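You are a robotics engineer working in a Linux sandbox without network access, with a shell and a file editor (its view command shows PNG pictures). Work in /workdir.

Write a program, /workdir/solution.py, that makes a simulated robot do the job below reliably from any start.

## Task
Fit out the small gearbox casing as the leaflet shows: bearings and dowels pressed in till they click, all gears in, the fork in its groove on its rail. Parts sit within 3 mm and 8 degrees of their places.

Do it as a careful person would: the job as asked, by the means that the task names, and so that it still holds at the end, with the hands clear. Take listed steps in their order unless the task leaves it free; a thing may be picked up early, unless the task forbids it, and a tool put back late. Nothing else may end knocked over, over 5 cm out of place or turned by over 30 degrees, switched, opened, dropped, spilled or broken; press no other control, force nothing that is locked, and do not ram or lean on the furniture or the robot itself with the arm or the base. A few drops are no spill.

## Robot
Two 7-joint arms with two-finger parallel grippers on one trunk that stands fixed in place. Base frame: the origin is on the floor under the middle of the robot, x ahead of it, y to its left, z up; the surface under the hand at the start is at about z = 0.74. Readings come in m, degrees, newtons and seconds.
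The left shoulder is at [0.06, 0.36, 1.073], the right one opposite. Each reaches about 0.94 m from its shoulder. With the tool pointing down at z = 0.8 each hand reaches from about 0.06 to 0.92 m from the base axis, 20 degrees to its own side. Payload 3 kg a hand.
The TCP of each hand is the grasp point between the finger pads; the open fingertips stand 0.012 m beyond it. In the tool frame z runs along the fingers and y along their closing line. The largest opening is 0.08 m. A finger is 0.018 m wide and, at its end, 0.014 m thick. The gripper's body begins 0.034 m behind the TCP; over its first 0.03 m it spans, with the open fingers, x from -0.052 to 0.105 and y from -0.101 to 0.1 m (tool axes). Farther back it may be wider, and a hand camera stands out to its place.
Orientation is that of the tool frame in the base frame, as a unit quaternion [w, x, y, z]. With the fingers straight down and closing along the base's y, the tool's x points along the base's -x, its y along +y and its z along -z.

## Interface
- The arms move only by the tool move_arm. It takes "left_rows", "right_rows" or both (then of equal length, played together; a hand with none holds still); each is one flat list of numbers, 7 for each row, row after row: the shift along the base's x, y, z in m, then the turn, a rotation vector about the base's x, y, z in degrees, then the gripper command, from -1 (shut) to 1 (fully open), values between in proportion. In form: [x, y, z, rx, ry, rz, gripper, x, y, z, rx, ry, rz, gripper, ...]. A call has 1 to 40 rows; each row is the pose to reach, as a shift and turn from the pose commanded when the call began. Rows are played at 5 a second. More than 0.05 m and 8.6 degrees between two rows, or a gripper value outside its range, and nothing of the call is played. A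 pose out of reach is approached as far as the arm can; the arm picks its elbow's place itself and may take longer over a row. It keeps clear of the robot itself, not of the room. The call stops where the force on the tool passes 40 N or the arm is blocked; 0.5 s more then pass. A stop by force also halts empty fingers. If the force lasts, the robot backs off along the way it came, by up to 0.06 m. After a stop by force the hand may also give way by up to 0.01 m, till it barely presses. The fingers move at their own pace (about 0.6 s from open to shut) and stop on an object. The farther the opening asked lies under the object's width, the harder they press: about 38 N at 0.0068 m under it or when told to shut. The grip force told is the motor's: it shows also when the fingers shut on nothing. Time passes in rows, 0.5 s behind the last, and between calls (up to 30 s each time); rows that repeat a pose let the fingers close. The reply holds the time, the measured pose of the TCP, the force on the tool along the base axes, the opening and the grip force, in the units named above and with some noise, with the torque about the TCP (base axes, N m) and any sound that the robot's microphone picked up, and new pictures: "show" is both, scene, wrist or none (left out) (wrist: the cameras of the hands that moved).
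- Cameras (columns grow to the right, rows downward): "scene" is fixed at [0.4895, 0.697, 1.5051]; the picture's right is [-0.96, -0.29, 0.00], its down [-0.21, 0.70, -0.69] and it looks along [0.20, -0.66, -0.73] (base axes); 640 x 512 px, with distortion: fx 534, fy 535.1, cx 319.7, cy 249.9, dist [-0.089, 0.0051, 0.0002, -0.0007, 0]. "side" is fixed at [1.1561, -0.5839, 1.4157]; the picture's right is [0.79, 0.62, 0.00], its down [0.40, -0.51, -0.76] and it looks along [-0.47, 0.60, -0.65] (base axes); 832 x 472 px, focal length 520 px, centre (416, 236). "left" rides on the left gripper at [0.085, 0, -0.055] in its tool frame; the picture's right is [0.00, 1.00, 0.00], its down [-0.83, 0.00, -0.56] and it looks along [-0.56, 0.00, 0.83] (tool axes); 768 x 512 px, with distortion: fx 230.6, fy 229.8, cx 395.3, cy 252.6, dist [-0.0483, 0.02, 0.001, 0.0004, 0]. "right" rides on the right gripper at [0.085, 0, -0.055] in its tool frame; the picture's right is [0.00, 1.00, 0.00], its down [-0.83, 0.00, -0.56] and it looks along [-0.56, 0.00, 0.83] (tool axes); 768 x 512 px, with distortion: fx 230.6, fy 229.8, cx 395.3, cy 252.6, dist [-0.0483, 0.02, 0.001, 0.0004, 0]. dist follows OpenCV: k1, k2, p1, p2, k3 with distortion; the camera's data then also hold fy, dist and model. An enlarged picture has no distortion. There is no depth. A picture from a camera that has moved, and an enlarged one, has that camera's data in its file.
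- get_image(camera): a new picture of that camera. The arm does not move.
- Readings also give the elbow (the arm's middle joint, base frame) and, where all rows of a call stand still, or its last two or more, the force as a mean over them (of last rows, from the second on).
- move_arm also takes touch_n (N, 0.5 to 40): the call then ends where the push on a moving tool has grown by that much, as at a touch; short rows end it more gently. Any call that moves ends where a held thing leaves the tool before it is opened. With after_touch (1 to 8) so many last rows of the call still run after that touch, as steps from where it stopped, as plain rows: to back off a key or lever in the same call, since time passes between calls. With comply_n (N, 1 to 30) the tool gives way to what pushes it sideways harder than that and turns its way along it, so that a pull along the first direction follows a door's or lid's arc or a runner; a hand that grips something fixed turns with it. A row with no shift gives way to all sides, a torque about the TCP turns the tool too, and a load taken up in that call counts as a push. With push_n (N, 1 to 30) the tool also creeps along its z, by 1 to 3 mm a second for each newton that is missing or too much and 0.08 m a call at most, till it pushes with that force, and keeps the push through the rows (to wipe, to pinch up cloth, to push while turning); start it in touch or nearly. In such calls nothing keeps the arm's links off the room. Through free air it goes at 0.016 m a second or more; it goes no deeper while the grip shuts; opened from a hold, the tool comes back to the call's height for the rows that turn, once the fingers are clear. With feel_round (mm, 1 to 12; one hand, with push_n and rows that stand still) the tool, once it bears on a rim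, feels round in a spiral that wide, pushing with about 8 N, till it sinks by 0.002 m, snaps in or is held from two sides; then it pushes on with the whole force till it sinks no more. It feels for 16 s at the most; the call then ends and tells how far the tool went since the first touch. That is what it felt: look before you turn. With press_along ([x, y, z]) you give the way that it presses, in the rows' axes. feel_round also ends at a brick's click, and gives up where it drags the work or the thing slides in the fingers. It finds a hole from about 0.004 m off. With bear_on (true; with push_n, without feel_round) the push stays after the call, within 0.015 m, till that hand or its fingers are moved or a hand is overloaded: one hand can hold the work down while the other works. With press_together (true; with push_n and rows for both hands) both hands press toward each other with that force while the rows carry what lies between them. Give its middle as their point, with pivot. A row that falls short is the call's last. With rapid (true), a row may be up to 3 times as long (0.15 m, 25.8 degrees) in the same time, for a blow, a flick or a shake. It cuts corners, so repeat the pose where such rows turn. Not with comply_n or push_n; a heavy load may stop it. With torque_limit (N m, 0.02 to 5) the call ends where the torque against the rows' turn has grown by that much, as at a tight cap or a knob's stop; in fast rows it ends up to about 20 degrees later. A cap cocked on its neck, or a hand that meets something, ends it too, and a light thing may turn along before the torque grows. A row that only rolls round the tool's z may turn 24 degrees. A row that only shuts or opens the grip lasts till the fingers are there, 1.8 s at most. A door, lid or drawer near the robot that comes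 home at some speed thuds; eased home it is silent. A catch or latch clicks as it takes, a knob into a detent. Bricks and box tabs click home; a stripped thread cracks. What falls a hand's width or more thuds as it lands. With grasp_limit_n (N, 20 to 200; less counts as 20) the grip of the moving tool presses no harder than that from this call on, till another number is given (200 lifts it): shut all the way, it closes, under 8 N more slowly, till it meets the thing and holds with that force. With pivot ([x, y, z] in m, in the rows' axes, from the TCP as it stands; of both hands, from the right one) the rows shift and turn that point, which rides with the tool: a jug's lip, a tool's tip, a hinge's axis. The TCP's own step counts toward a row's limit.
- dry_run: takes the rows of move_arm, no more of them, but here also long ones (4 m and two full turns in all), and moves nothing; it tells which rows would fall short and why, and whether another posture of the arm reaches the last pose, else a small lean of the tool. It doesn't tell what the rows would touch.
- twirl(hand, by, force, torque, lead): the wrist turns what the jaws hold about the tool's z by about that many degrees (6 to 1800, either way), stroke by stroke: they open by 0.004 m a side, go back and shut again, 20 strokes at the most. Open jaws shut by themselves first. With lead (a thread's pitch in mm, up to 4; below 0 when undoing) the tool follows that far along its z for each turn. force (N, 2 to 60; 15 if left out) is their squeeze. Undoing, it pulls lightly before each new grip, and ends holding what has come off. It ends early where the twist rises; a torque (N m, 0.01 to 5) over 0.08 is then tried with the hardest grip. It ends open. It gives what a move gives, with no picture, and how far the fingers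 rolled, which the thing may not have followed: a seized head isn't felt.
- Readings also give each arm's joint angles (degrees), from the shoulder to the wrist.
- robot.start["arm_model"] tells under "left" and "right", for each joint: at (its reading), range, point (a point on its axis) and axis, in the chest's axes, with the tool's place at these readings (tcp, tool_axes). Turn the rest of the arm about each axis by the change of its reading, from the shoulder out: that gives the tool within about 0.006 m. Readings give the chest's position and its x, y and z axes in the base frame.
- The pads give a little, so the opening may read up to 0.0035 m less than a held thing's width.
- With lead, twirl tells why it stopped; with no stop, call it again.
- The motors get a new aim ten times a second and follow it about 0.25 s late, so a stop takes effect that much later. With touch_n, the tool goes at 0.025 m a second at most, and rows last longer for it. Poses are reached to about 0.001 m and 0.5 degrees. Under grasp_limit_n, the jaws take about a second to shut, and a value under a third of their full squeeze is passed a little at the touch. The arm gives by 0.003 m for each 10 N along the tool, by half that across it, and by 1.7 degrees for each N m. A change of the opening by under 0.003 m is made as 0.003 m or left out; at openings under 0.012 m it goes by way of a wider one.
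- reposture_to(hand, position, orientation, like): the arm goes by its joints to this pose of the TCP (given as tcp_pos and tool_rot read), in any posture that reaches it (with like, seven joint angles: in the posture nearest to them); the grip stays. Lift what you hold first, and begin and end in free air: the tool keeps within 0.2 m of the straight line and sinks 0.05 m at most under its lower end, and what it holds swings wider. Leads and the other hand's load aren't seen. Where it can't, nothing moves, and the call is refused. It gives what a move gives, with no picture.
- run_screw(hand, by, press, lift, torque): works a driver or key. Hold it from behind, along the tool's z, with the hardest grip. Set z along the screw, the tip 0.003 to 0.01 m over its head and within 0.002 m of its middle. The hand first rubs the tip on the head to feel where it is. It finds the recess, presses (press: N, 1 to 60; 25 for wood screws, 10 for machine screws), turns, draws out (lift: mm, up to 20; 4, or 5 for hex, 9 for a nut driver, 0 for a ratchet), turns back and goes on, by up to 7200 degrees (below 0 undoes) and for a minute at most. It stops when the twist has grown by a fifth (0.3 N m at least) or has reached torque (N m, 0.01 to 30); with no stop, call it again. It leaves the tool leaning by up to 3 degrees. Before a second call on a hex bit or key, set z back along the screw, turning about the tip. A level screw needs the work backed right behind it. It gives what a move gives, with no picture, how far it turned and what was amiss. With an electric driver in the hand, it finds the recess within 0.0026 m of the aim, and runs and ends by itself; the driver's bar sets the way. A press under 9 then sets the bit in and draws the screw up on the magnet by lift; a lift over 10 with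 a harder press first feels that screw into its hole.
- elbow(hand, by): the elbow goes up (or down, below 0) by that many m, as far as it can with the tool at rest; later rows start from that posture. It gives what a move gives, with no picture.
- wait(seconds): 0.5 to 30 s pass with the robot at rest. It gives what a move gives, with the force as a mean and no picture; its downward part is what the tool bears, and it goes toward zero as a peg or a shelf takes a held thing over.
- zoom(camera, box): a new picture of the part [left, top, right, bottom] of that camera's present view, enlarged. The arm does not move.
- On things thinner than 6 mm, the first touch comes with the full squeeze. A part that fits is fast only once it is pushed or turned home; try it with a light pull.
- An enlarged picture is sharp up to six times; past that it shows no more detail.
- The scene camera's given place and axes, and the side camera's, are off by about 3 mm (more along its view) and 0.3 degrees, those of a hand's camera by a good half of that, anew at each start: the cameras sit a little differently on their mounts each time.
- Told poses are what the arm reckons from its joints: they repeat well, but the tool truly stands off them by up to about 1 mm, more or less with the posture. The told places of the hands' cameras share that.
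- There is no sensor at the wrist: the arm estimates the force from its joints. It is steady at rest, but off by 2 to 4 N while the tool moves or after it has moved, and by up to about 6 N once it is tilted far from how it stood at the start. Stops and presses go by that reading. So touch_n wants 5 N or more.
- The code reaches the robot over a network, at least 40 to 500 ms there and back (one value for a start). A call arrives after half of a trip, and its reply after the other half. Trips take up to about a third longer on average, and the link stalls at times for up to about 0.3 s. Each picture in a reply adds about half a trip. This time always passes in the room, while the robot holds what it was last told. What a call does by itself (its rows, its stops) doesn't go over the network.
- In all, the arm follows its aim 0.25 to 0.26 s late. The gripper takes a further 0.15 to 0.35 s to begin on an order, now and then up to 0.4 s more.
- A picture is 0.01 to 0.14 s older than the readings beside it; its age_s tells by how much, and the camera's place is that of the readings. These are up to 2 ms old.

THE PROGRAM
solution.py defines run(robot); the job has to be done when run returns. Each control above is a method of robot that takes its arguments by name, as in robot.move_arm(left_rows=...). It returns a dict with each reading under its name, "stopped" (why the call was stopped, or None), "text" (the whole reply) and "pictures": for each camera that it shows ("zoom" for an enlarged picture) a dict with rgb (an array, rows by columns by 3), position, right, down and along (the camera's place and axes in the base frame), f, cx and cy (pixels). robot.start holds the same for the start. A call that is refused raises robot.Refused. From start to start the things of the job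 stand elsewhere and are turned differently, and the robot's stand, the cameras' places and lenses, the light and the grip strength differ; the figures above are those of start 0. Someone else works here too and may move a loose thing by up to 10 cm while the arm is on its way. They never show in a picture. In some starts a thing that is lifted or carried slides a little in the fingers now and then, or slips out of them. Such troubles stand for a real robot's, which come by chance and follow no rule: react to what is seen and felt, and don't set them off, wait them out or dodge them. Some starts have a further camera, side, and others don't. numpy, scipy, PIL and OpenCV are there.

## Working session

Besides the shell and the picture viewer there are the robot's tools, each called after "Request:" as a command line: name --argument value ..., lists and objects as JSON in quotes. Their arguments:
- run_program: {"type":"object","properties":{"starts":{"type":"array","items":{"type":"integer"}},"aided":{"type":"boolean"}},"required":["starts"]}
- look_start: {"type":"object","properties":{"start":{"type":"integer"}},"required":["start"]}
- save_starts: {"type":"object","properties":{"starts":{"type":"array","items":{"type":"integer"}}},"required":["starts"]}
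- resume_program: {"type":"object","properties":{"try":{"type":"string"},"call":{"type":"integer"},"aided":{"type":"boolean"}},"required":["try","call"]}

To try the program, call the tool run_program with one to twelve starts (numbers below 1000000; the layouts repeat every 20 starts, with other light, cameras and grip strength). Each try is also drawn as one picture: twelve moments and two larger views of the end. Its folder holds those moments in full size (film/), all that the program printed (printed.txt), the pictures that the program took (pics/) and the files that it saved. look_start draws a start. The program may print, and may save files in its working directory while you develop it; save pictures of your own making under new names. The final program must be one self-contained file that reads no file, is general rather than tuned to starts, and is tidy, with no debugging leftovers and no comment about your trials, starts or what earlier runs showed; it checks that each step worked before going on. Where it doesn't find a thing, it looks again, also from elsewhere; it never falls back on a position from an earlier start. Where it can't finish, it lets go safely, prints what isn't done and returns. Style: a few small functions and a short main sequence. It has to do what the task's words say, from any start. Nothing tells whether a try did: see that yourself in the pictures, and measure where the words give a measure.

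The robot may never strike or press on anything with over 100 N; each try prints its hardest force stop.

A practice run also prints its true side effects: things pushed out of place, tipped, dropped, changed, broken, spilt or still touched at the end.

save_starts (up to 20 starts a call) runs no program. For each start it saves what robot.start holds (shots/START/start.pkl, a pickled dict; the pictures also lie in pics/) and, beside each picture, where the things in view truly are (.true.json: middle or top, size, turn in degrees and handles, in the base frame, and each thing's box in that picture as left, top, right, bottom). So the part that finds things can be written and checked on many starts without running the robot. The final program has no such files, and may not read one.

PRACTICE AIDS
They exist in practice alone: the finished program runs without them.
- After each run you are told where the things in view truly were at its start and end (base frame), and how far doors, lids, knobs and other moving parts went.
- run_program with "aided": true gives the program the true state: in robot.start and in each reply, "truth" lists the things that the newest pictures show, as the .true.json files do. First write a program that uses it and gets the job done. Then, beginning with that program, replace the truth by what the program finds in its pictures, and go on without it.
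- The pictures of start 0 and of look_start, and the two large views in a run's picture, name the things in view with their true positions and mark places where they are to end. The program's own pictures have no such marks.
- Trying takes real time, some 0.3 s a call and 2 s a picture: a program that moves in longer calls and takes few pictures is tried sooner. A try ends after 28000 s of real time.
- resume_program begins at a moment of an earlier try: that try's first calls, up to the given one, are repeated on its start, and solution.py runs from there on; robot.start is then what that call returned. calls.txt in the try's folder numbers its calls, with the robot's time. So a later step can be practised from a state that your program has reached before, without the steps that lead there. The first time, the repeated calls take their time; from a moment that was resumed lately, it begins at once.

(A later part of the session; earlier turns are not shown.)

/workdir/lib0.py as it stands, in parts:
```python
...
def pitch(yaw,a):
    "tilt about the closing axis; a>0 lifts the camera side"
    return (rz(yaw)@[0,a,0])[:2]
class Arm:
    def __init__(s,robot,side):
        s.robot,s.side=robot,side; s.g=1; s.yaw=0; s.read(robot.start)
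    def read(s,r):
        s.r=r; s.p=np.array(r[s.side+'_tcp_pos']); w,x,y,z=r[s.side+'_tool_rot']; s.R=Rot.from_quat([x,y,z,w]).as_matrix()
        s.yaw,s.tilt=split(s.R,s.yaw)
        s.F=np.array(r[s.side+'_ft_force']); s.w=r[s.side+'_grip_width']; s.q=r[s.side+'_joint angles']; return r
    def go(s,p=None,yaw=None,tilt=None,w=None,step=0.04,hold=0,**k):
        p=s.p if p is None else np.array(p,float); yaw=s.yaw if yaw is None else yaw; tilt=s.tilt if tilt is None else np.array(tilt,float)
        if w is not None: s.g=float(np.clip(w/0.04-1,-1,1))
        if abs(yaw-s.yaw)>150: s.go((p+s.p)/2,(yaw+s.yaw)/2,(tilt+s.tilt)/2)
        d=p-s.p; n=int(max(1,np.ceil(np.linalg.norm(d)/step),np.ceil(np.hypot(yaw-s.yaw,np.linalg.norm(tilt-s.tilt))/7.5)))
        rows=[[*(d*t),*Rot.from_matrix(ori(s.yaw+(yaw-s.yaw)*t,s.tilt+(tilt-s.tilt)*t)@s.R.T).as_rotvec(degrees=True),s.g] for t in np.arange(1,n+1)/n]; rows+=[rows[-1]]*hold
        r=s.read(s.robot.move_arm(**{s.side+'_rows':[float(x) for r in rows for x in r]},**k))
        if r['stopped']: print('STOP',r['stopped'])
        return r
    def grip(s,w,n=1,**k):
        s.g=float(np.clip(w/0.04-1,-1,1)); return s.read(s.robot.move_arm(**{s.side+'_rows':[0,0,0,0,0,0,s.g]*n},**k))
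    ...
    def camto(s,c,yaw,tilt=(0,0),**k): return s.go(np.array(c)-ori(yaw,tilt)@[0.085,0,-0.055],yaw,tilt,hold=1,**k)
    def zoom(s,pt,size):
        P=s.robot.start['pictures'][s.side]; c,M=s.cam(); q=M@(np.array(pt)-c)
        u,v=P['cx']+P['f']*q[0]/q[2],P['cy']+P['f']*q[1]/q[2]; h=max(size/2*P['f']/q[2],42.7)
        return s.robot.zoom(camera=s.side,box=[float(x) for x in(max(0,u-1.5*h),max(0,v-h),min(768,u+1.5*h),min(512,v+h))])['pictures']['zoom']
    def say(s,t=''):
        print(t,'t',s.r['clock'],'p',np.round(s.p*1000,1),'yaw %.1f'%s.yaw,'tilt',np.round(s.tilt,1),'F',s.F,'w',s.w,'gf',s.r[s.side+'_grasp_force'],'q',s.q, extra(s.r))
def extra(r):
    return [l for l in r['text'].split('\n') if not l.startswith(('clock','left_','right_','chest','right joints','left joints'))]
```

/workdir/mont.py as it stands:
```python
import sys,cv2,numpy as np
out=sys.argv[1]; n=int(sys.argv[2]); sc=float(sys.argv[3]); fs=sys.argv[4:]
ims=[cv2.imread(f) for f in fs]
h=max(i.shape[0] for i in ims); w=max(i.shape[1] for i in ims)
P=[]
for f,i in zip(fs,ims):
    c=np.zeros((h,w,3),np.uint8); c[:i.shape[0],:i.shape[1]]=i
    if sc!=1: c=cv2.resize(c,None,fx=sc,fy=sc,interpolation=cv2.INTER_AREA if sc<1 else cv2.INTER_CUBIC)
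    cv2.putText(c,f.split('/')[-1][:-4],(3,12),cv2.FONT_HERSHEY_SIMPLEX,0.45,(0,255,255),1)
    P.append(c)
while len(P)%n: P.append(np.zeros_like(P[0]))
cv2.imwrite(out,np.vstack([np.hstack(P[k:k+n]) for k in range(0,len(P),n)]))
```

View /workdir/m1.png

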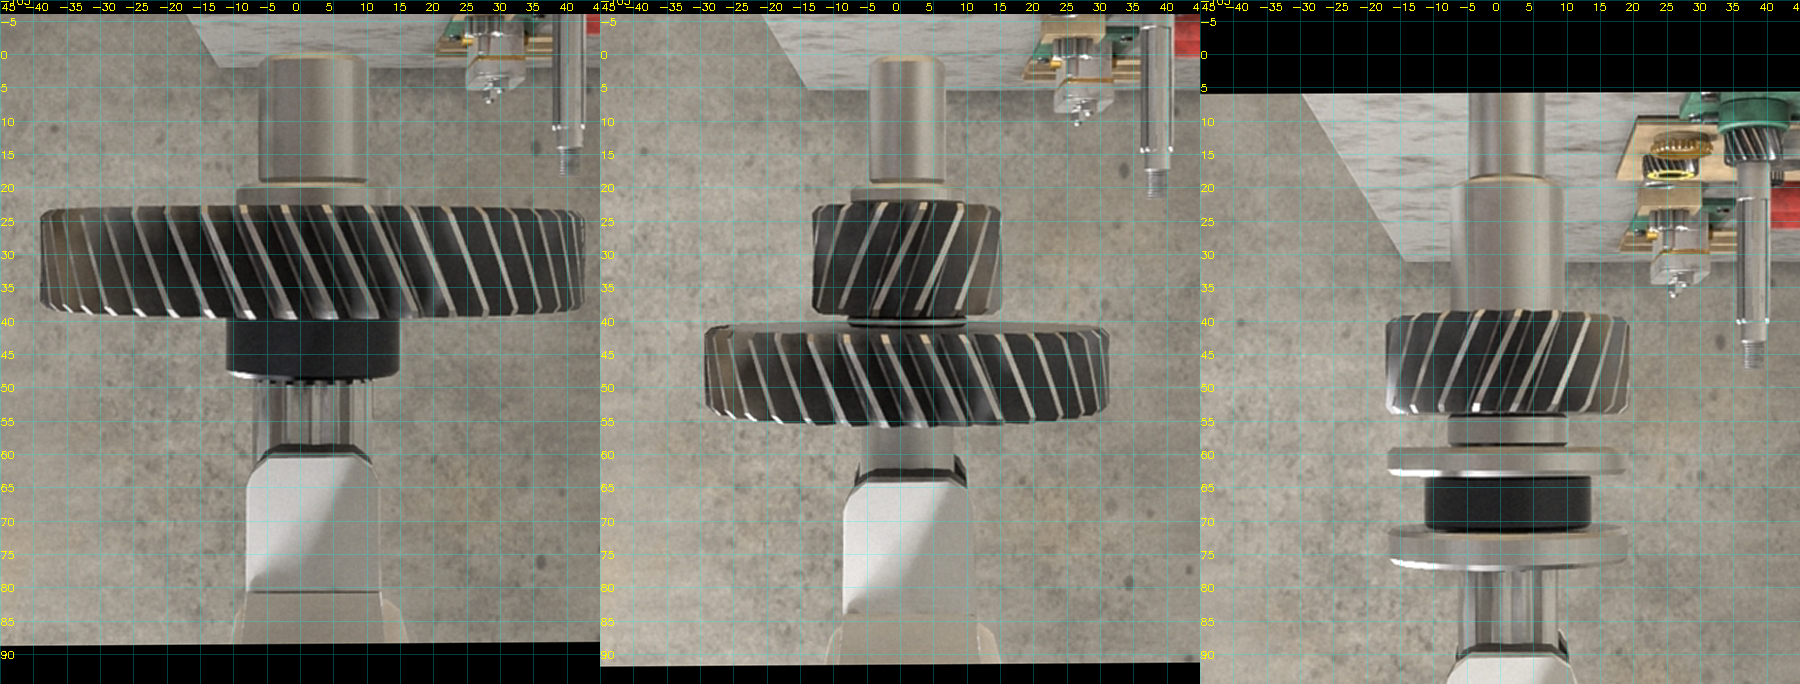

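View /workdir/m2.png

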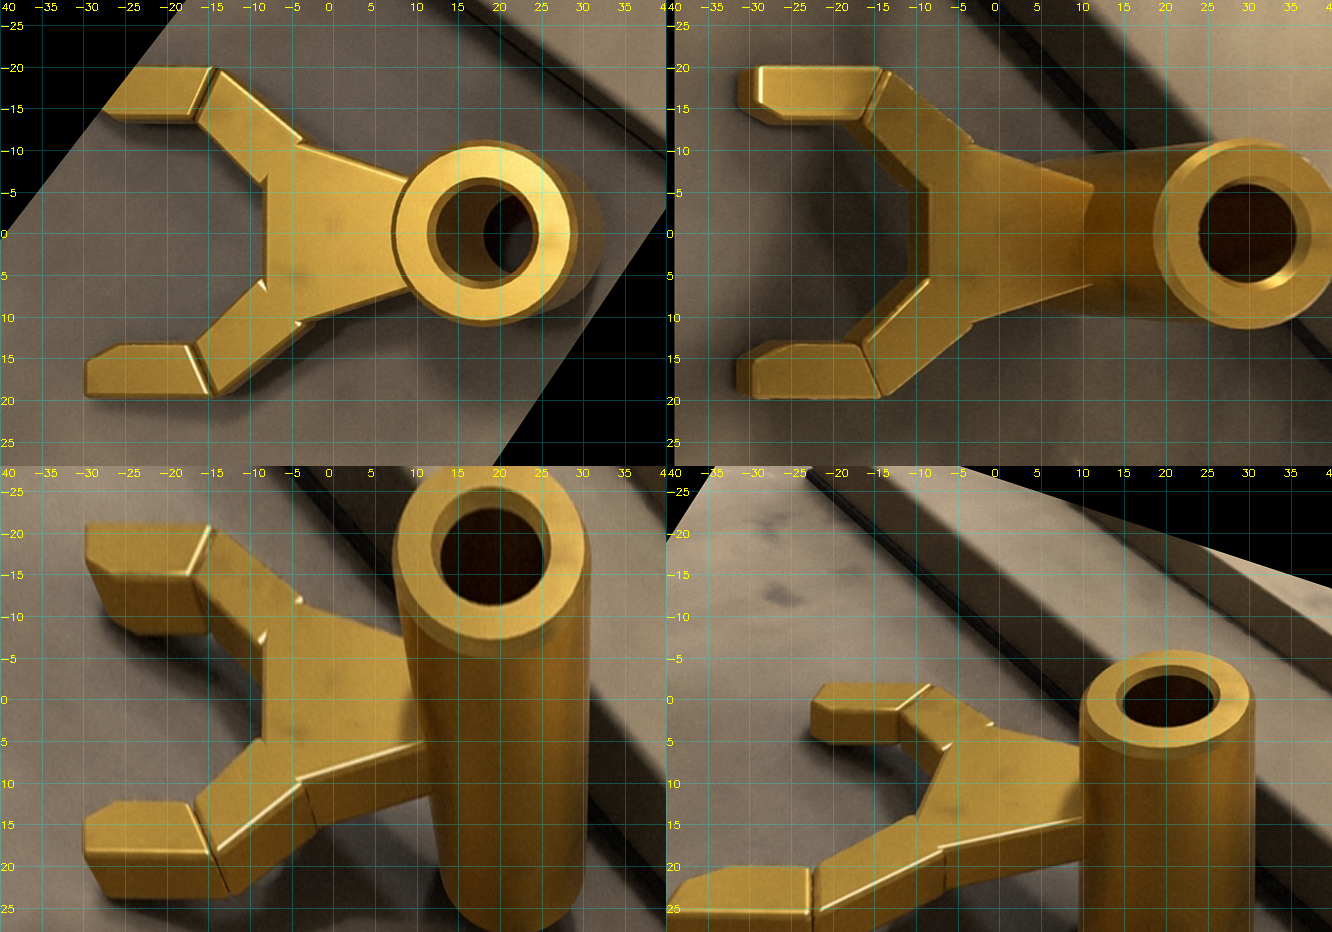

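```bash
cd /workdir
cat > solution.py <<'E'
import sys; sys.path.insert(0,'/workdir')
from lib0 import *
def tr(r,name,near):
    t=min((t for t in r['truth'] if t['name'].startswith(name)),key=lambda t:np.linalg.norm(np.array(t['centre'][:2])-near[:2])); return t['centre'],t['tilt']
def run(robot):
    L,R=Arm(robot,'left'),Arm(robot,'right')
    L.go([0.40,0.45,1.05],0,(0,0))
    M=np.array([0.52585,-0.0451]); off=np.array([0.0008,0])
    def s(t): print(t,np.round(R.p*1000,1),R.F,R.w,[e[:60] for e in extra(R.r)])
    for name,c,d,h,tgt,yaw,z0,up in (('red',[0.507,-0.235],0.040,0.012,[0,0.052],90,0.770,0.007),('small',[0.393,-0.192],0.032,0.01,[0,0],90,0.770,0.005),('small',[0.443,-0.248],0.032,0.01,[0,-0.04625],135,0.770,0.005),
          ('ring',[0.412,-0.097],0.022,0.01,[-0.0429,-0.0222],0,0.768,0.005)):
        c=np.array(c)+off; t=M+tgt
        R.go([*c,0.87],yaw,(0,0),w=d+0.012); R.go([*c,0.764+up],hold=1); R.grip(0,2); s('grip')
        R.go([*c,0.87]); R.go([*t,0.87]); R.go([*t,z0+0.012+up+0.016],hold=2); R.go([*t,z0+0.012+up+0.014],hold=2); s('above'); R.zoom([*t,z0+0.015],0.07)
        for k in range(2):
            R.go([*t,z0+0.012+up-0.004],touch_n=8+8*k,hold=0); s('touch')
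        R.grip(d+0.006,2); R.go([*t,0.83],show='wrist'); print(tr(R.r,name,t))
        if name!='ring':
            R.grip(0,2); R.go([*t,z0+h+0.012+0.008])
            for f in (10,20):
                R.go([*t,z0+h+0.012-0.012],touch_n=f); s('press')
                if f==10: R.go([*t,z0+h+0.012+0.004])
            R.go([*t,0.87],show='wrist'); print(tr(R.r,name,t))
        else: R.go([*t,0.87])
    R.zoom([*M,0.78],0.13); print(tr(R.go(show='wrist'),'small gear',M))
E
sed -i "s/        if r\['stopped'\]: print('STOP',r\['stopped'\])/        pass/" lib0.py
```

```text
(no output)
```

Request:
run_program --starts '[19]' --aided true

```text
start 19: the program ran to its end; ended at 112 s after 70 calls; force stops 1, the hardest at 40 N; side effects: none; picture: runs/006_start19/film.png
truly, at the start (base frame, m): ring magnet middle [0.412, -0.097, 0.757], turned 46.0 degrees; final drive wheel middle [0.379, 0.263, 0.787], turned 59.0 degrees; two-gear layshaft middle [0.54, 0.125, 0.791], turned -90.0 degrees; reverse gear middle [0.575, -0.22, 0.758], turned -90.0 degrees; grooved drive shaft middle [0.496, 0.285, 0.79], turned -58.0 degrees; bronze selector fork middle [0.456, -0.403, 0.751], turned 35.0 degrees; selector rail middle [0.43, 0.115, 0.797], turned -90.0 degrees; red-sealed bearing middle [0.507, -0.235, 0.758], turned -19.0 degrees; small sealed bearing middle [0.393, -0.192, 0.757], turned -17.0 degrees; small sealed bearing middle [0.443, -0.248, 0.757], turned 52.0 degrees; locating dowel middle [0.602, -0.309, 0.757], turned 63.0 degrees; locating dowel middle [0.51, -0.33, 0.757], turned -111.0 degrees; casing parts board middle [0.49, -0.05, 0.756], turned -90.0 degrees; small gearbox casing middle [0.523, -0.049, 0.785],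 turned -90.0 degrees; gearbox leaflet middle [0.828, -0.108, 0.873], turned -100.0 degrees
truly, at the end (base frame, m): ring magnet middle [0.483, -0.067, 0.773], turned 46.0 degrees; final drive wheel middle [0.379, 0.263, 0.787], turned 59.0 degrees; two-gear layshaft middle [0.54, 0.125, 0.791], turned -90.0 degrees; reverse gear middle [0.575, -0.22, 0.758], turned -90.0 degrees; grooved drive shaft middle [0.496, 0.285, 0.79], turned -58.0 degrees; bronze selector fork middle [0.456, -0.403, 0.751], turned 35.0 degrees; selector rail middle [0.43, 0.115, 0.797], turned -90.0 degrees; red-sealed bearing middle [0.525, 0.007, 0.775], turned -16.0 degrees; small sealed bearing middle [0.525, -0.045, 0.776], turned -16.0 degrees; small sealed bearing middle [0.525, -0.091, 0.775], turned 53.0 degrees; locating dowel middle [0.602, -0.309, 0.757], turned 63.0 degrees; locating dowel middle [0.51, -0.33, 0.757], turned -111.0 degrees; small gearbox casing middle [0.523, -0.049, 0.785], turned -90.0 degrees; casing parts board middle [0.49, -0.05, 0.756], turned -90.0 degrees; gearbox leaflet middle [0.828, -0.108, 0.873], turned -100.0 degrees
grip [ 508.3 -235.9  770.8] [ 0.7 -1.2  1.6] 0.0382 []
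above [526.1   7.2 803.5] [ 0.7 -3.4  0.2] 0.0382 []
touch [525.7   6.8 792.4] [-0.3 -1.8 -0.4] 0.038 ['stopped in row 1 (right hand): the force on the tool changed']
touch [525.7   6.3 791. ] [ 0.8 -2.   1.8] 0.038 ['stopped in row 1 (right hand): the force on the tool changed']
([0.525, 0.007, 0.778], 12)
press [526.3   6.8 798.3] [ 1.3 -1.3  1.3] 0.0 ['stopped in row 1 (right hand): the force on the tool changed']
press [525.4   6.9 794. ] [ 0.1 -0.8  1. ] 0.0 ['stopped in row 1 (right hand): the force on the tool changed']
([0.525, 0.007, 0.775], 0)
grip [ 394.  -192.3  768.7] [-2.4 -1.5 -0.8] 0.0301 []
above [525.7 -45.4 801.1] [ 2.1 -1.6  0.3] 0.0301 []
touch [526.1 -44.9 789.5] [ 0.8 -1.8 -0.2] 0.0301 ['stopped in row 1 (right hand): the force on the tool changed']
touch [526.1 -44.9 789.5] [ 0.8 -1.3  0. ] 0.0301 ['stopped in row 1 (right hand): the force on the tool changed']
([0.525, -0.045, 0.776], 0)
press [526.2 -45.  794. ] [ 0.9 -2.4  0.9] 0.0 ['stopped in row 1 (right hand): the force on the tool changed']
press [525.7 -45.1 793.9] [ 0.2 -1.8  2. ] 0.0 ['stopped in row 1 (right hand): the force on the tool changed']
([0.525, -0.045, 0.776], 0)
grip [ 444.  -248.2  768.5] [ 0.9 -2.1  0. ] 0.0304 []
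above [525.6 -91.8 801.3] [ 0.5 -2.3  1.6] 0.0304 []
touch [526.1 -90.9 789.6] [ 0.3 -0.6  1.1] 0.0304 ['stopped in row 1 (right hand): the force on the tool changed']
touch [526.1 -90.9 789.6] [-0.4 -3.1  1.2] 0.0304 ['stopped in row 1 (right hand): the force on the tool changed']
([0.525, -0.091, 0.776], 0)
press [526.5 -90.9 793.9] [ 1.3 -0.3  1.8] 0.0 ['stopped in row 1 (right hand): the force on the tool changed']
press [525.7 -91.4 793.3] [-0.7 -1.   0.4] 0.0 ['heard: snap', 'stopped in row 1 (right hand): the force on the tool changed']
([0.525, -0.091, 0.775], 0)
grip [412.3 -97.2 768.4] [ 1.1 -1.7  0.3] 0.0203 []
above [483.7 -67.1 798.2] [-0.2 -1.6 -0.6] 0.0203 []
touch [482.8 -67.6 784.8] [ 0.7 -0.6  0.9] 0.0203 ['stops so far: 1, the hardest at 40 N', 'stopped in row 1 (right hand): the force on the tool passed ']
touch [483.  -67.5 784.7] [-1.4 -2.6  9.8] 0.0203 ['stops so far: 1, the hardest at 40 N']
([0.483, -0.067, 0.773], 0)
([0.523, -0.049, 0.785], 0)
```

```bash
cd /workdir; R=$(ls -d runs/*|tail -1); python3 mont.py m1.png 3 0.7 $R/pics/*zoom.png; head -22 $R/printed.txt
```

```text
grip [ 508.3 -235.9  770.8] [ 0.7 -1.2  1.6] 0.0382 []
above [526.1   7.2 803.5] [ 0.7 -3.4  0.2] 0.0382 []
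touch [525.7   6.8 792.4] [-0.3 -1.8 -0.4] 0.038 ['stopped in row 1 (right hand): the force on the tool changed']
touch [525.7   6.3 791. ] [ 0.8 -2.   1.8] 0.038 ['stopped in row 1 (right hand): the force on the tool changed']
([0.525, 0.007, 0.778], 12)
press [526.3   6.8 798.3] [ 1.3 -1.3  1.3] 0.0 ['stopped in row 1 (right hand): the force on the tool changed']
press [525.4   6.9 794. ] [ 0.1 -0.8  1. ] 0.0 ['stopped in row 1 (right hand): the force on the tool changed']
([0.525, 0.007, 0.775], 0)
grip [ 394.  -192.3  768.7] [-2.4 -1.5 -0.8] 0.0301 []
above [525.7 -45.4 801.1] [ 2.1 -1.6  0.3] 0.0301 []
touch [526.1 -44.9 789.5] [ 0.8 -1.8 -0.2] 0.0301 ['stopped in row 1 (right hand): the force on the tool changed']
touch [526.1 -44.9 789.5] [ 0.8 -1.3  0. ] 0.0301 ['stopped in row 1 (right hand): the force on the tool changed']
([0.525, -0.045, 0.776], 0)
press [526.2 -45.  794. ] [ 0.9 -2.4  0.9] 0.0 ['stopped in row 1 (right hand): the force on the tool changed']
press [525.7 -45.1 793.9] [ 0.2 -1.8  2. ] 0.0 ['stopped in row 1 (right hand): the force on the tool changed']
([0.525, -0.045, 0.776], 0)
grip [ 444.  -248.2  768.5] [ 0.9 -2.1  0. ] 0.0304 []
above [525.6 -91.8 801.3] [ 0.5 -2.3  1.6] 0.0304 []
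touch [526.1 -90.9 789.6] [ 0.3 -0.6  1.1] 0.0304 ['stopped in row 1 (right hand): the force on the tool changed']
touch [526.1 -90.9 789.6] [-0.4 -3.1  1.2] 0.0304 ['stopped in row 1 (right hand): the force on the tool changed']
([0.525, -0.091, 0.776], 0)
press [526.5 -90.9 793.9] [ 1.3 -0.3  1.8] 0.0 ['stopped in row 1 (right hand): the force on the tool changed']
```

View /workdir/m1.png

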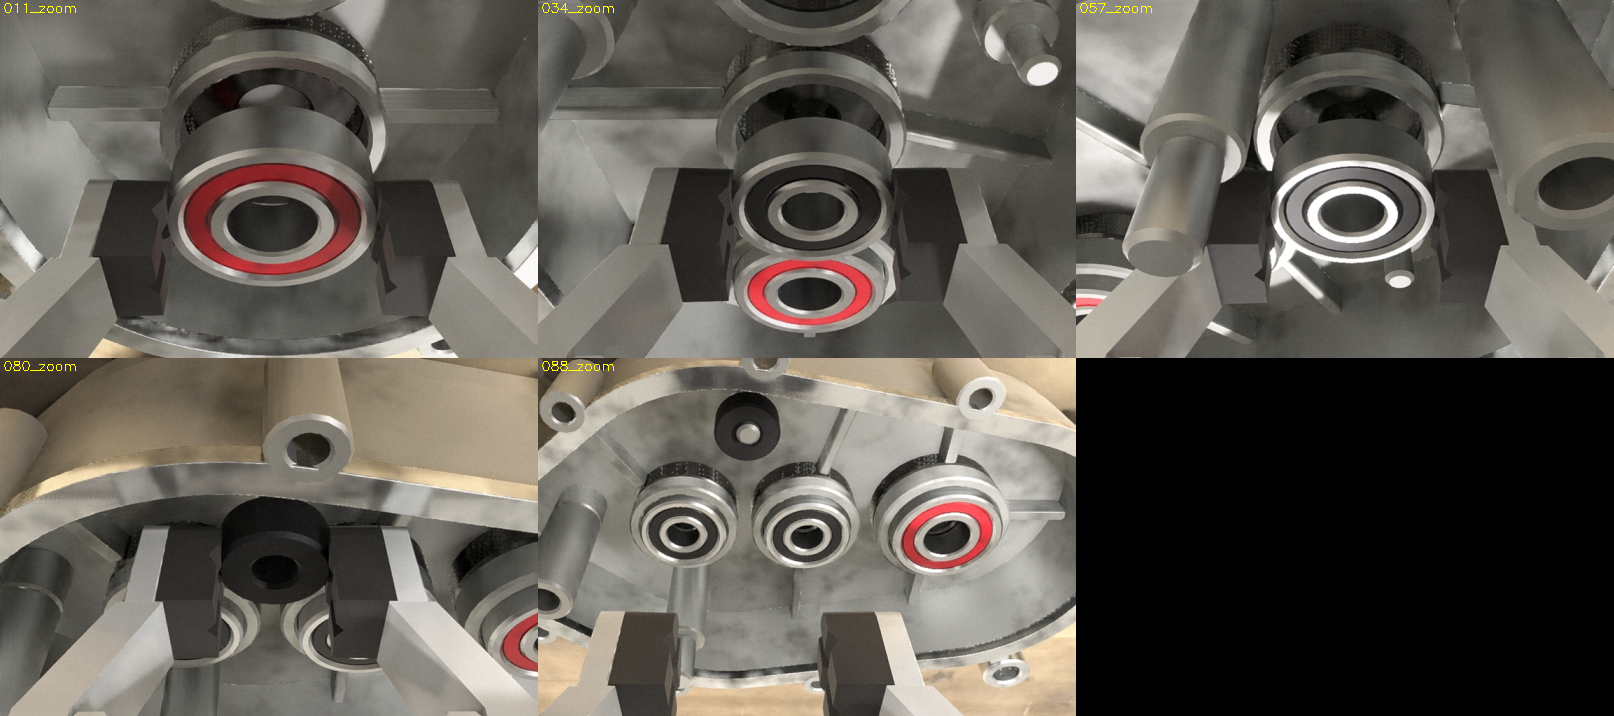

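```bash
cd /workdir; python3 - <<'E'
s=open('lib0.py').read()
s=s.replace("s.read(robot.start)\n","s.read(robot.start); s.g=s.w/0.04-1\n        s.P=robot.start['pictures'].get(side) or robot.get_image(camera=side)['pictures'][side]\n")
s=s.replace("P=s.robot.start['pictures'][s.side];","P=s.P;")
s+='''
def tr(r,name,near=(0,0)):
    t=min((t for t in r['truth'] if t['name'].startswith(name)),key=lambda t:np.linalg.norm(np.array(t['centre'][:2])-near[:2])); return t['centre'],t['tilt'],t['yaw']
def s(A,t): print(t,np.round(A.p*1000,1),A.F,A.w,[e[:50].replace('stopped in row','row').replace(' hand): the force on the tool','') for e in extra(A.r) if not e.startswith('stops so')])
'''
open('lib0.py','w').write(s)
E
cat > solution.py <<'E'
import sys; sys.path.insert(0,'/workdir')
from lib0 import *
def run(robot):
    L,R=Arm(robot,'left'),Arm(robot,'right')
    M=np.array([0.52585,-0.0451])
    for d,yaw in ((0.052,90),(0,90)):
        t=M+[0,d]; R.go([*t,0.85],yaw,(0,0),w=0); R.go([*t,0.797])
        for f in (20,25,30):
            R.read(robot.move_arm(right_rows=[0,0,0,0,0,0,-1]*6,push_n=f)); s(R,'push%d'%f)
        R.go([*t,0.86],show='wrist'); print(tr(R.r,'red' if d else 'small s',t))
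    R.go([0.5,-0.25,0.92])
    ML=np.array([0.525,-0.045])
    def ins(A,name,t,z,w):
        A.go([*t,z+0.06]); A.go([*t,z+0.024],hold=2); A.go([*t,z+0.022],hold=2); A.zoom([*t,z-0.03],0.11)
        for dz in (0.015,0.008,-0.005):
            A.go([*t,z+dz],step=0.002,touch_n=10); s(A,name)
        A.grip(w,2); A.go([*t,0.93],show='wrist'); print(tr(A.r,name,t))
    for name,c,top,H,d,foot in (('final',[0.379,0.263],0.823,.071,0.052,0.761),('two',[0.54,0.125],0.829,.075,0,0.761)):
        L.go([*c,0.93],0,(0,0),w=0.04); L.go([*c,top-0.003],hold=1); L.grip(0,2); s(L,'grip'); L.go([*c,0.93])
        ins(L,name,ML+[0,d],foot+H-0.003,0.03)
    L.go([0.5,0.25,0.93])
    c=[0.5758,-0.22]; R.go([*c,0.9],45,(0,0),w=0.046); R.go([*c,0.768],hold=1); R.grip(0,2); s(R,'grip'); R.go([*c,0.87]); R.go(yaw=-45)
    ins(R,'reverse',M+[0.03405,-0.04625],0.816,0.04)
    R.go([0.5,-0.25,0.92],0)
    c=[0.496,0.285]; L.go([*c,0.93],0,(0,0),w=0.04); L.go([*c,0.838],hold=1); L.grip(0,2); s(L,'grip'); L.go([*c,0.95])
    ins(L,'grooved',ML+[0,-0.04625],0.761+0.098,0.03)
    L.go([0.5,0.25,0.95])
E
```

```text
(no output)
```

Request:
resume_program --try "runs/006_start19" --call 70 --aided true

```text
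start 19: the program ran to its end; ended at 238 s after 70 calls; force stops 5, the hardest at 50 N; side effects: none; picture: runs/007_start19/film.png
truly, at the start (base frame, m): ring magnet middle [0.412, -0.097, 0.757], turned 46.0 degrees; final drive wheel middle [0.379, 0.263, 0.787], turned 59.0 degrees; two-gear layshaft middle [0.54, 0.125, 0.791], turned -90.0 degrees; reverse gear middle [0.575, -0.22, 0.758], turned -90.0 degrees; grooved drive shaft middle [0.496, 0.285, 0.79], turned -58.0 degrees; bronze selector fork middle [0.456, -0.403, 0.751], turned 35.0 degrees; selector rail middle [0.43, 0.115, 0.797], turned -90.0 degrees; red-sealed bearing middle [0.507, -0.235, 0.758], turned -19.0 degrees; small sealed bearing middle [0.393, -0.192, 0.757], turned -17.0 degrees; small sealed bearing middle [0.443, -0.248, 0.757], turned 52.0 degrees; locating dowel middle [0.602, -0.309, 0.757], turned 63.0 degrees; locating dowel middle [0.51, -0.33, 0.757], turned -111.0 degrees; casing parts board middle [0.49, -0.05, 0.756], turned -90.0 degrees; small gearbox casing middle [0.523, -0.049, 0.785], turned -90.0 degrees; gearbox leaflet middle [0.828, -0.108, 0.873], turned -100.0 degrees
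truly, at the end (base frame, m): ring magnet middle [0.483, -0.067, 0.773], turned 46.0 degrees; final drive wheel middle [0.525, 0.007, 0.797], turned 59.0 degrees; two-gear layshaft middle [0.525, -0.045, 0.799], turned -91.0 degrees; reverse gear middle [0.559, -0.091, 0.808], turned 180.0 degrees; grooved drive shaft middle [0.535, -0.083, 0.827], turned -56.0 degrees; bronze selector fork middle [0.456, -0.403, 0.751], turned 35.0 degrees; selector rail middle [0.43, 0.115, 0.797], turned -90.0 degrees; red-sealed bearing middle [0.525, 0.007, 0.774], turned -16.0 degrees; small sealed bearing middle [0.525, -0.045, 0.775], turned -17.0 degrees; small sealed bearing middle [0.525, -0.091, 0.775], turned 53.0 degrees; locating dowel middle [0.602, -0.309, 0.757], turned 63.0 degrees; locating dowel middle [0.51, -0.33, 0.757], turned -111.0 degrees; small gearbox casing middle [0.523, -0.049, 0.785], turned -90.0 degrees; casing parts board middle [0.49, -0.05, 0.756], turned -90.0 degrees; gearbox leaflet middle [0.828, -0.108, 0.873], turned -100.0 degrees
push20 [525.2   6.6 793.8] [-6.7 -5.7 19.1] 0.0 []
push25 [525.2   6.6 793.7] [-8.9 -7.7 25.8] 0.0 []
push30 [525.3   6.4 792.6] [-9.7 -9.2 30.3] 0.0 ['heard: snap']
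([0.525, 0.007, 0.774], 0, -16.0)
push20 [525.6 -44.7 793.5] [-5.2 -6.5 20. ] 0.0 []
push25 [525.6 -44.7 793.4] [-7.  -7.7 25. ] 0.0 []
push30 [525.6 -44.9 792.7] [-8.4 -8.9 29.5] 0.0 ['heard: snap']
([0.525, -0.045, 0.775], 0, -17.0)
grip [378.9 263.  820.4] [-1. -1. -1.] 0.0173 []
final [525.1   7.2 844. ] [-0.3  0.7 -6.7] 0.0173 []
final [525.3   7.4 837.7] [ 0.1 -0.5 -6.3] 0.0173 []
final [525.2   7.  829.6] [ 1.4 -1.9 -7.6] 0.0173 ['row 7 (left hand): the force on the too']
([0.525, 0.007, 0.797], 0, 59.0)
grip [540.6 125.8 826.2] [-0.2 -0.8 -1.9] 0.0137 []
two [525.  -44.5 847.6] [ 1.3 -1.7 -5. ] 0.0137 []
two [525.1 -44.5 840.9] [-0.4 -2.2 -5.1] 0.0137 []
two [525.2 -45.1 833.1] [ 1.2 -0.5 -5. ] 0.0137 ['row 7 (left hand): the force on the too']
([0.525, -0.045, 0.799], 0, -90.0)
grip [ 575.7 -220.3  767.6] [-0.4 -1.2  1.3] 0.0315 []
reverse [560.2 -91.  830.9] [-0.2 -1.3  1. ] 0.0315 []
reverse [559.8 -91.2 824.4] [-2.2  1.7  1.1] 0.0315 []
reverse [560.2 -91.4 816.7] [-0.5 -1.6  1.9] 0.0315 ['row 7 (right hand): the force on the to']
([0.559, -0.091, 0.807], 0, -180.0)
grip [496.5 285.1 837.8] [ 0.4 -1.8 -0.9] 0.014 []
grooved [529.7 -85.6 881.9] [ 3.2  4.5 -5.2] 0.014 ['row 6 (left hand): the force on the too']
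grooved [528.4 -87.3 877.5] [ 1.2 -1.2 -3.8] 0.014 ['row 8 (left hand): the force on the too']
grooved [528.5 -87.3 877.5] [ 0.9 -1.  -3.1] 0.014 ['row 4 (left hand): the force on the too']
([0.535, -0.083, 0.827], 15, -56.0)
```

```bash
cd /workdir; R=$(ls -d runs/*|tail -1); echo $R; python3 mont.py m1.png 2 0.8 $(ls $R/pics/*zoom.png | tail -4); head -12 $R/printed.txt; tail -1 $R/calls.txt
```

```text
runs/007_start19
push20 [525.2   6.6 793.8] [-6.7 -5.7 19.1] 0.0 []
push25 [525.2   6.6 793.7] [-8.9 -7.7 25.8] 0.0 []
push30 [525.3   6.4 792.6] [-9.7 -9.2 30.3] 0.0 ['heard: snap']
([0.525, 0.007, 0.774], 0, -16.0)
push20 [525.6 -44.7 793.5] [-5.2 -6.5 20. ] 0.0 []
push25 [525.6 -44.7 793.4] [-7.  -7.7 25. ] 0.0 []
push30 [525.6 -44.9 792.7] [-8.4 -8.9 29.5] 0.0 ['heard: snap']
([0.525, -0.045, 0.775], 0, -17.0)
grip [378.9 263.  820.4] [-1. -1. -1.] 0.0173 []
final [525.1   7.2 844. ] [-0.3  0.7 -6.7] 0.0173 []
final [525.3   7.4 837.7] [ 0.1 -0.5 -6.3] 0.0173 []
final [525.2   7.  829.6] [ 1.4 -1.9 -7.6] 0.0173 ['row 7 (left hand): the force on the too']
140 238.0 s move_arm
```

View /workdir/m1.png

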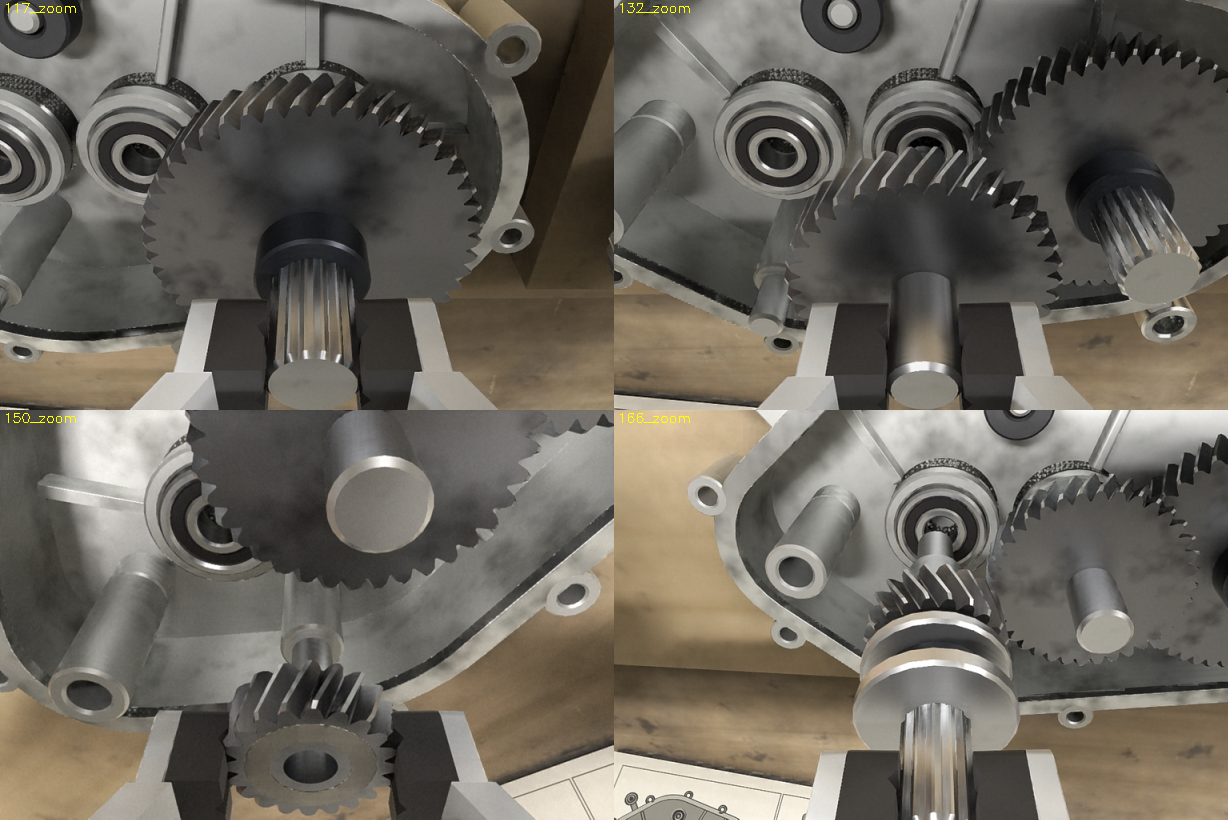

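```bash
cd /workdir
tail -22 runs/007_start19/calls.txt | tr '\n' ';'; ls runs/007_start19
```

```text
119 200.8 s move_arm;120 201.1 s zoom;121 202.9 s move_arm;122 204.6 s move_arm;123 207.0 s move_arm;124 208.5 s move_arm;125 209.9 s move_arm;126 212.4 s move_arm;127 214.0 s move_arm;128 215.6 s move_arm;129 217.3 s move_arm;130 219.5 s move_arm;131 222.6 s move_arm;132 223.9 s move_arm;133 225.3 s move_arm;134 225.7 s zoom;135 228.0 s move_arm;136 230.4 s move_arm;137 232.2 s move_arm;138 233.9 s move_arm;139 235.1 s move_arm;140 238.0 s move_arm;calls.txt
film
film.png
pics
printed.txt
solution.py
```

```bash
cd /workdir
cat > solution.py <<'E'
import sys; sys.path.insert(0,'/workdir')
from lib0 import *
def run(robot):
    L,R=Arm(robot,'left'),Arm(robot,'right')
    M=np.array([0.52585,-0.0451]); ML=np.array([0.525,-0.045])
    c=[0.496,0.285]; L.go([*c,0.93],0,(0,0),w=0.04); L.go([*c,0.838],hold=1); L.grip(0,2); L.go([*c,0.96])
    t=ML+[0,-0.04625]; z=0.7615+0.098
    L.go([*t,0.96]); L.go([*t,z+0.024],hold=2); L.go([*t,z+0.022],hold=2)
    L.go([*t,z+0.002],touch_n=10); s(L,'drive'); L.go([*t,z-0.003],step=0.001,touch_n=6); print(L.r['stopped']); s(L,'drive')
    L.grip(0.03,2); L.go([*t,0.93],show='wrist'); print(tr(L.r,'groov'))
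    L.go([0.45,0.25,0.95])
    # fork
    hub=np.array([468.56,-395.33,769.4])/1000; a=np.radians(215); e=np.array([np.cos(a),np.sin(a),0]); up=np.array([0,0,1.])
    ax=e*np.sin(np.radians(18))+up*np.cos(np.radians(18))
    g=hub-ax*0.006
    R.go(g+[0,0,0.1],35,(0,0),w=0.036); R.go(g,hold=1); R.grip(0,2); s(R,'fork'); R.go(g+[0,0,0.12])
    t=M+[0,-0.08825]; z=0.8132+0.022
    R.go([t[0],t[1]-0.03,0.89],-90+0,(0,0)); R.say(); R.zoom(R.p+[0,0.015,-0.01],0.07)
    print(robot.dry_run(right_rows=[0,0,0,18,0,0,-1])['text'])
    R.go([t[0],t[1]-0.03,0.89],-90,pitch(-90,18)); R.say()
    R.go([t[0],t[1]-0.03,z],hold=2);  R.go([t[0],t[1]-0.027,z],-90,pitch(-90,18),hold=2); R.say(); R.zoom(R.p+[0,0.015,-0.01],0.07)
    L.camto([t[0]-0.14,t[1]+0.02,0.87],0,pitch(0,-30)); L.zoom([t[0],t[1]+0.01,0.83],0.06)
    R.go([*t,z],touch_n=8); s(R,'slide'); L.zoom([t[0],t[1]+0.01,0.83],0.06)
    R.go([*t,z-0.005],step=0.001,touch_n=6); s(R,'down'); R.grip(0.032,2); R.go([*t,0.9],show='wrist'); print(tr(R.r,'bronze'))
    L.zoom([t[0],t[1]+0.01,0.83],0.06)
    R.go([0.5,-0.3,0.92],0,(0,0))
    L.go([0.4,0.0,0.95],0,(0,0))
    c=[0.43,0.115]; L.go([*c,0.93],0,(0,0),w=0.03); L.go([*c,0.839],hold=1); L.grip(0,2); L.go([*c,0.96])
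    t=ML+[0,-0.08825]; L.go([*t,0.96],-90); L.go([*t,0.932],hold=2); L.go([*t,0.93],hold=2); L.zoom([*t,0.85],0.06)
    for z in (0.91,0.89,0.87,0.85):
        L.go([*t,z],touch_n=8); s(L,'rail')
        if L.r['stopped']: break
    L.grip(0.02,2); L.go([*t,0.93],show='wrist'); print(tr(L.r,'selector'),tr(L.r,'bronze'))
    L.go([0.45,0.25,0.95],0)
E
```

```text
(no output)
```

Request:
resume_program --try "runs/007_start19" --call 126 --aided true

```text
start 19: the program ran to its end; ended at 294 s after 47 calls; force stops 2, the hardest at 40 N; side effects: none; picture: runs/008_start19/film.png
truly, at the start (base frame, m): ring magnet middle [0.412, -0.097, 0.757], turned 46.0 degrees; final drive wheel middle [0.379, 0.263, 0.787], turned 59.0 degrees; two-gear layshaft middle [0.54, 0.125, 0.791], turned -90.0 degrees; reverse gear middle [0.575, -0.22, 0.758], turned -90.0 degrees; grooved drive shaft middle [0.496, 0.285, 0.79], turned -58.0 degrees; bronze selector fork middle [0.456, -0.403, 0.751], turned 35.0 degrees; selector rail middle [0.43, 0.115, 0.797], turned -90.0 degrees; red-sealed bearing middle [0.507, -0.235, 0.758], turned -19.0 degrees; small sealed bearing middle [0.393, -0.192, 0.757], turned -17.0 degrees; small sealed bearing middle [0.443, -0.248, 0.757], turned 52.0 degrees; locating dowel middle [0.602, -0.309, 0.757], turned 63.0 degrees; locating dowel middle [0.51, -0.33, 0.757], turned -111.0 degrees; casing parts board middle [0.49, -0.05, 0.756], turned -90.0 degrees; small gearbox casing middle [0.523, -0.049, 0.785], turned -90.0 degrees; gearbox leaflet middle [0.828, -0.108, 0.873], turned -100.0 degrees
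truly, at the end (base frame, m): ring magnet middle [0.483, -0.067, 0.773], turned 46.0 degrees; final drive wheel middle [0.525, 0.007, 0.797], turned 59.0 degrees; two-gear layshaft middle [0.525, -0.045, 0.799], turned -90.0 degrees; reverse gear middle [0.56, -0.091, 0.807], turned 178.0 degrees; grooved drive shaft middle [0.525, -0.091, 0.812], turned -51.0 degrees; bronze selector fork middle [0.525, -0.118, 0.826], turned -89.0 degrees; selector rail middle [0.524, -0.184, 0.784], turned -161.0 degrees; small sealed bearing middle [0.525, -0.045, 0.775], turned -17.0 degrees; small sealed bearing middle [0.525, -0.091, 0.775], turned 53.0 degrees; locating dowel middle [0.602, -0.309, 0.757], turned 63.0 degrees; locating dowel middle [0.51, -0.33, 0.757], turned -111.0 degrees; small gearbox casing middle [0.523, -0.049, 0.785], turned -90.0 degrees; casing parts board middle [0.49, -0.05, 0.756], turned -90.0 degrees; gearbox leaflet middle [0.828, -0.108, 0.873], turned -100.0 degrees
drive [525.9 -90.3 880.7] [ 1.9  2.3 -5.4] 0.014 ['row 1 (left hand): the force on the too']
stopped in row 8 (left hand): the force on the tool changed by as much as was asked; the commanded pose now lies on the row's line, as far along as the tool got
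drive [526.2 -90.7 878. ] [-0.1 -1.  -5.5] 0.014 ['row 8 (left hand): the force on the too']
([0.525, -0.091, 0.812], 0, -47.0)
fork [ 469.8 -393.8  764.4] [ 0.7 -1.9  0.7] 0.0198 []
 t 248.2 p [ 525.6 -163.9  889.9] yaw -89.7 tilt [0.2 0.1] F [ 1.2 -2.4 -1.2] w 0.0198 gf 41.8 q [20.4, 9.9, 2.4, 136.4, -0.1, 33.8, 112.5] ['stops so far: 2, the hardest at 40 N']
every row is in reach
 t 250.6 p [ 526.6 -163.2  889.8] yaw -90.4 tilt [18.  0.] F [ 1.5 -0.4 -1.4] w 0.0198 gf 42.2 q [11.6, 9.3, 9.3, 138.8, 32.3, 29.5, 83.1] ['stops so far: 2, the hardest at 40 N']
 t 253.7 p [ 525.7 -160.   836.3] yaw -90.4 tilt [17.9  0.1] F [ 2.5 -2.4 -1.5] w 0.0198 gf 42.1 q [11.4, 17.4, 10.9, 137.7, 36.7, 22.8, 78.3] ['stops so far: 2, the hardest at 40 N']
slide [ 526.8 -141.8  834.4] [-0.1 -0.7 -3.3] 0.0198 ['row 1 (right hand): the force on the to']
down [ 526.5 -140.8  834.4] [ 2.1 -0.4 -1.9] 0.0198 ['row 3 (right hand): the force on the to']
([0.525, -0.12, 0.826], 2, -90.0)
rail [ 525.2 -133.7  927.3] [ 0.9 -1.3 -1.4] 0.009 ['row 1 (left hand): the force on the too']
([0.524, -0.184, 0.784], 130, -161.0) ([0.525, -0.118, 0.826], 2, -89.0)
```

```bash
cd /workdir; R=$(ls -d runs/*|tail -1); echo $R; python3 mont.py m1.png 3 0.8 $(ls $R/pics/*zoom.png | tail -6); tail -1 $R/calls.txt
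```

```text
runs/008_start19
173 293.7 s move_arm
```

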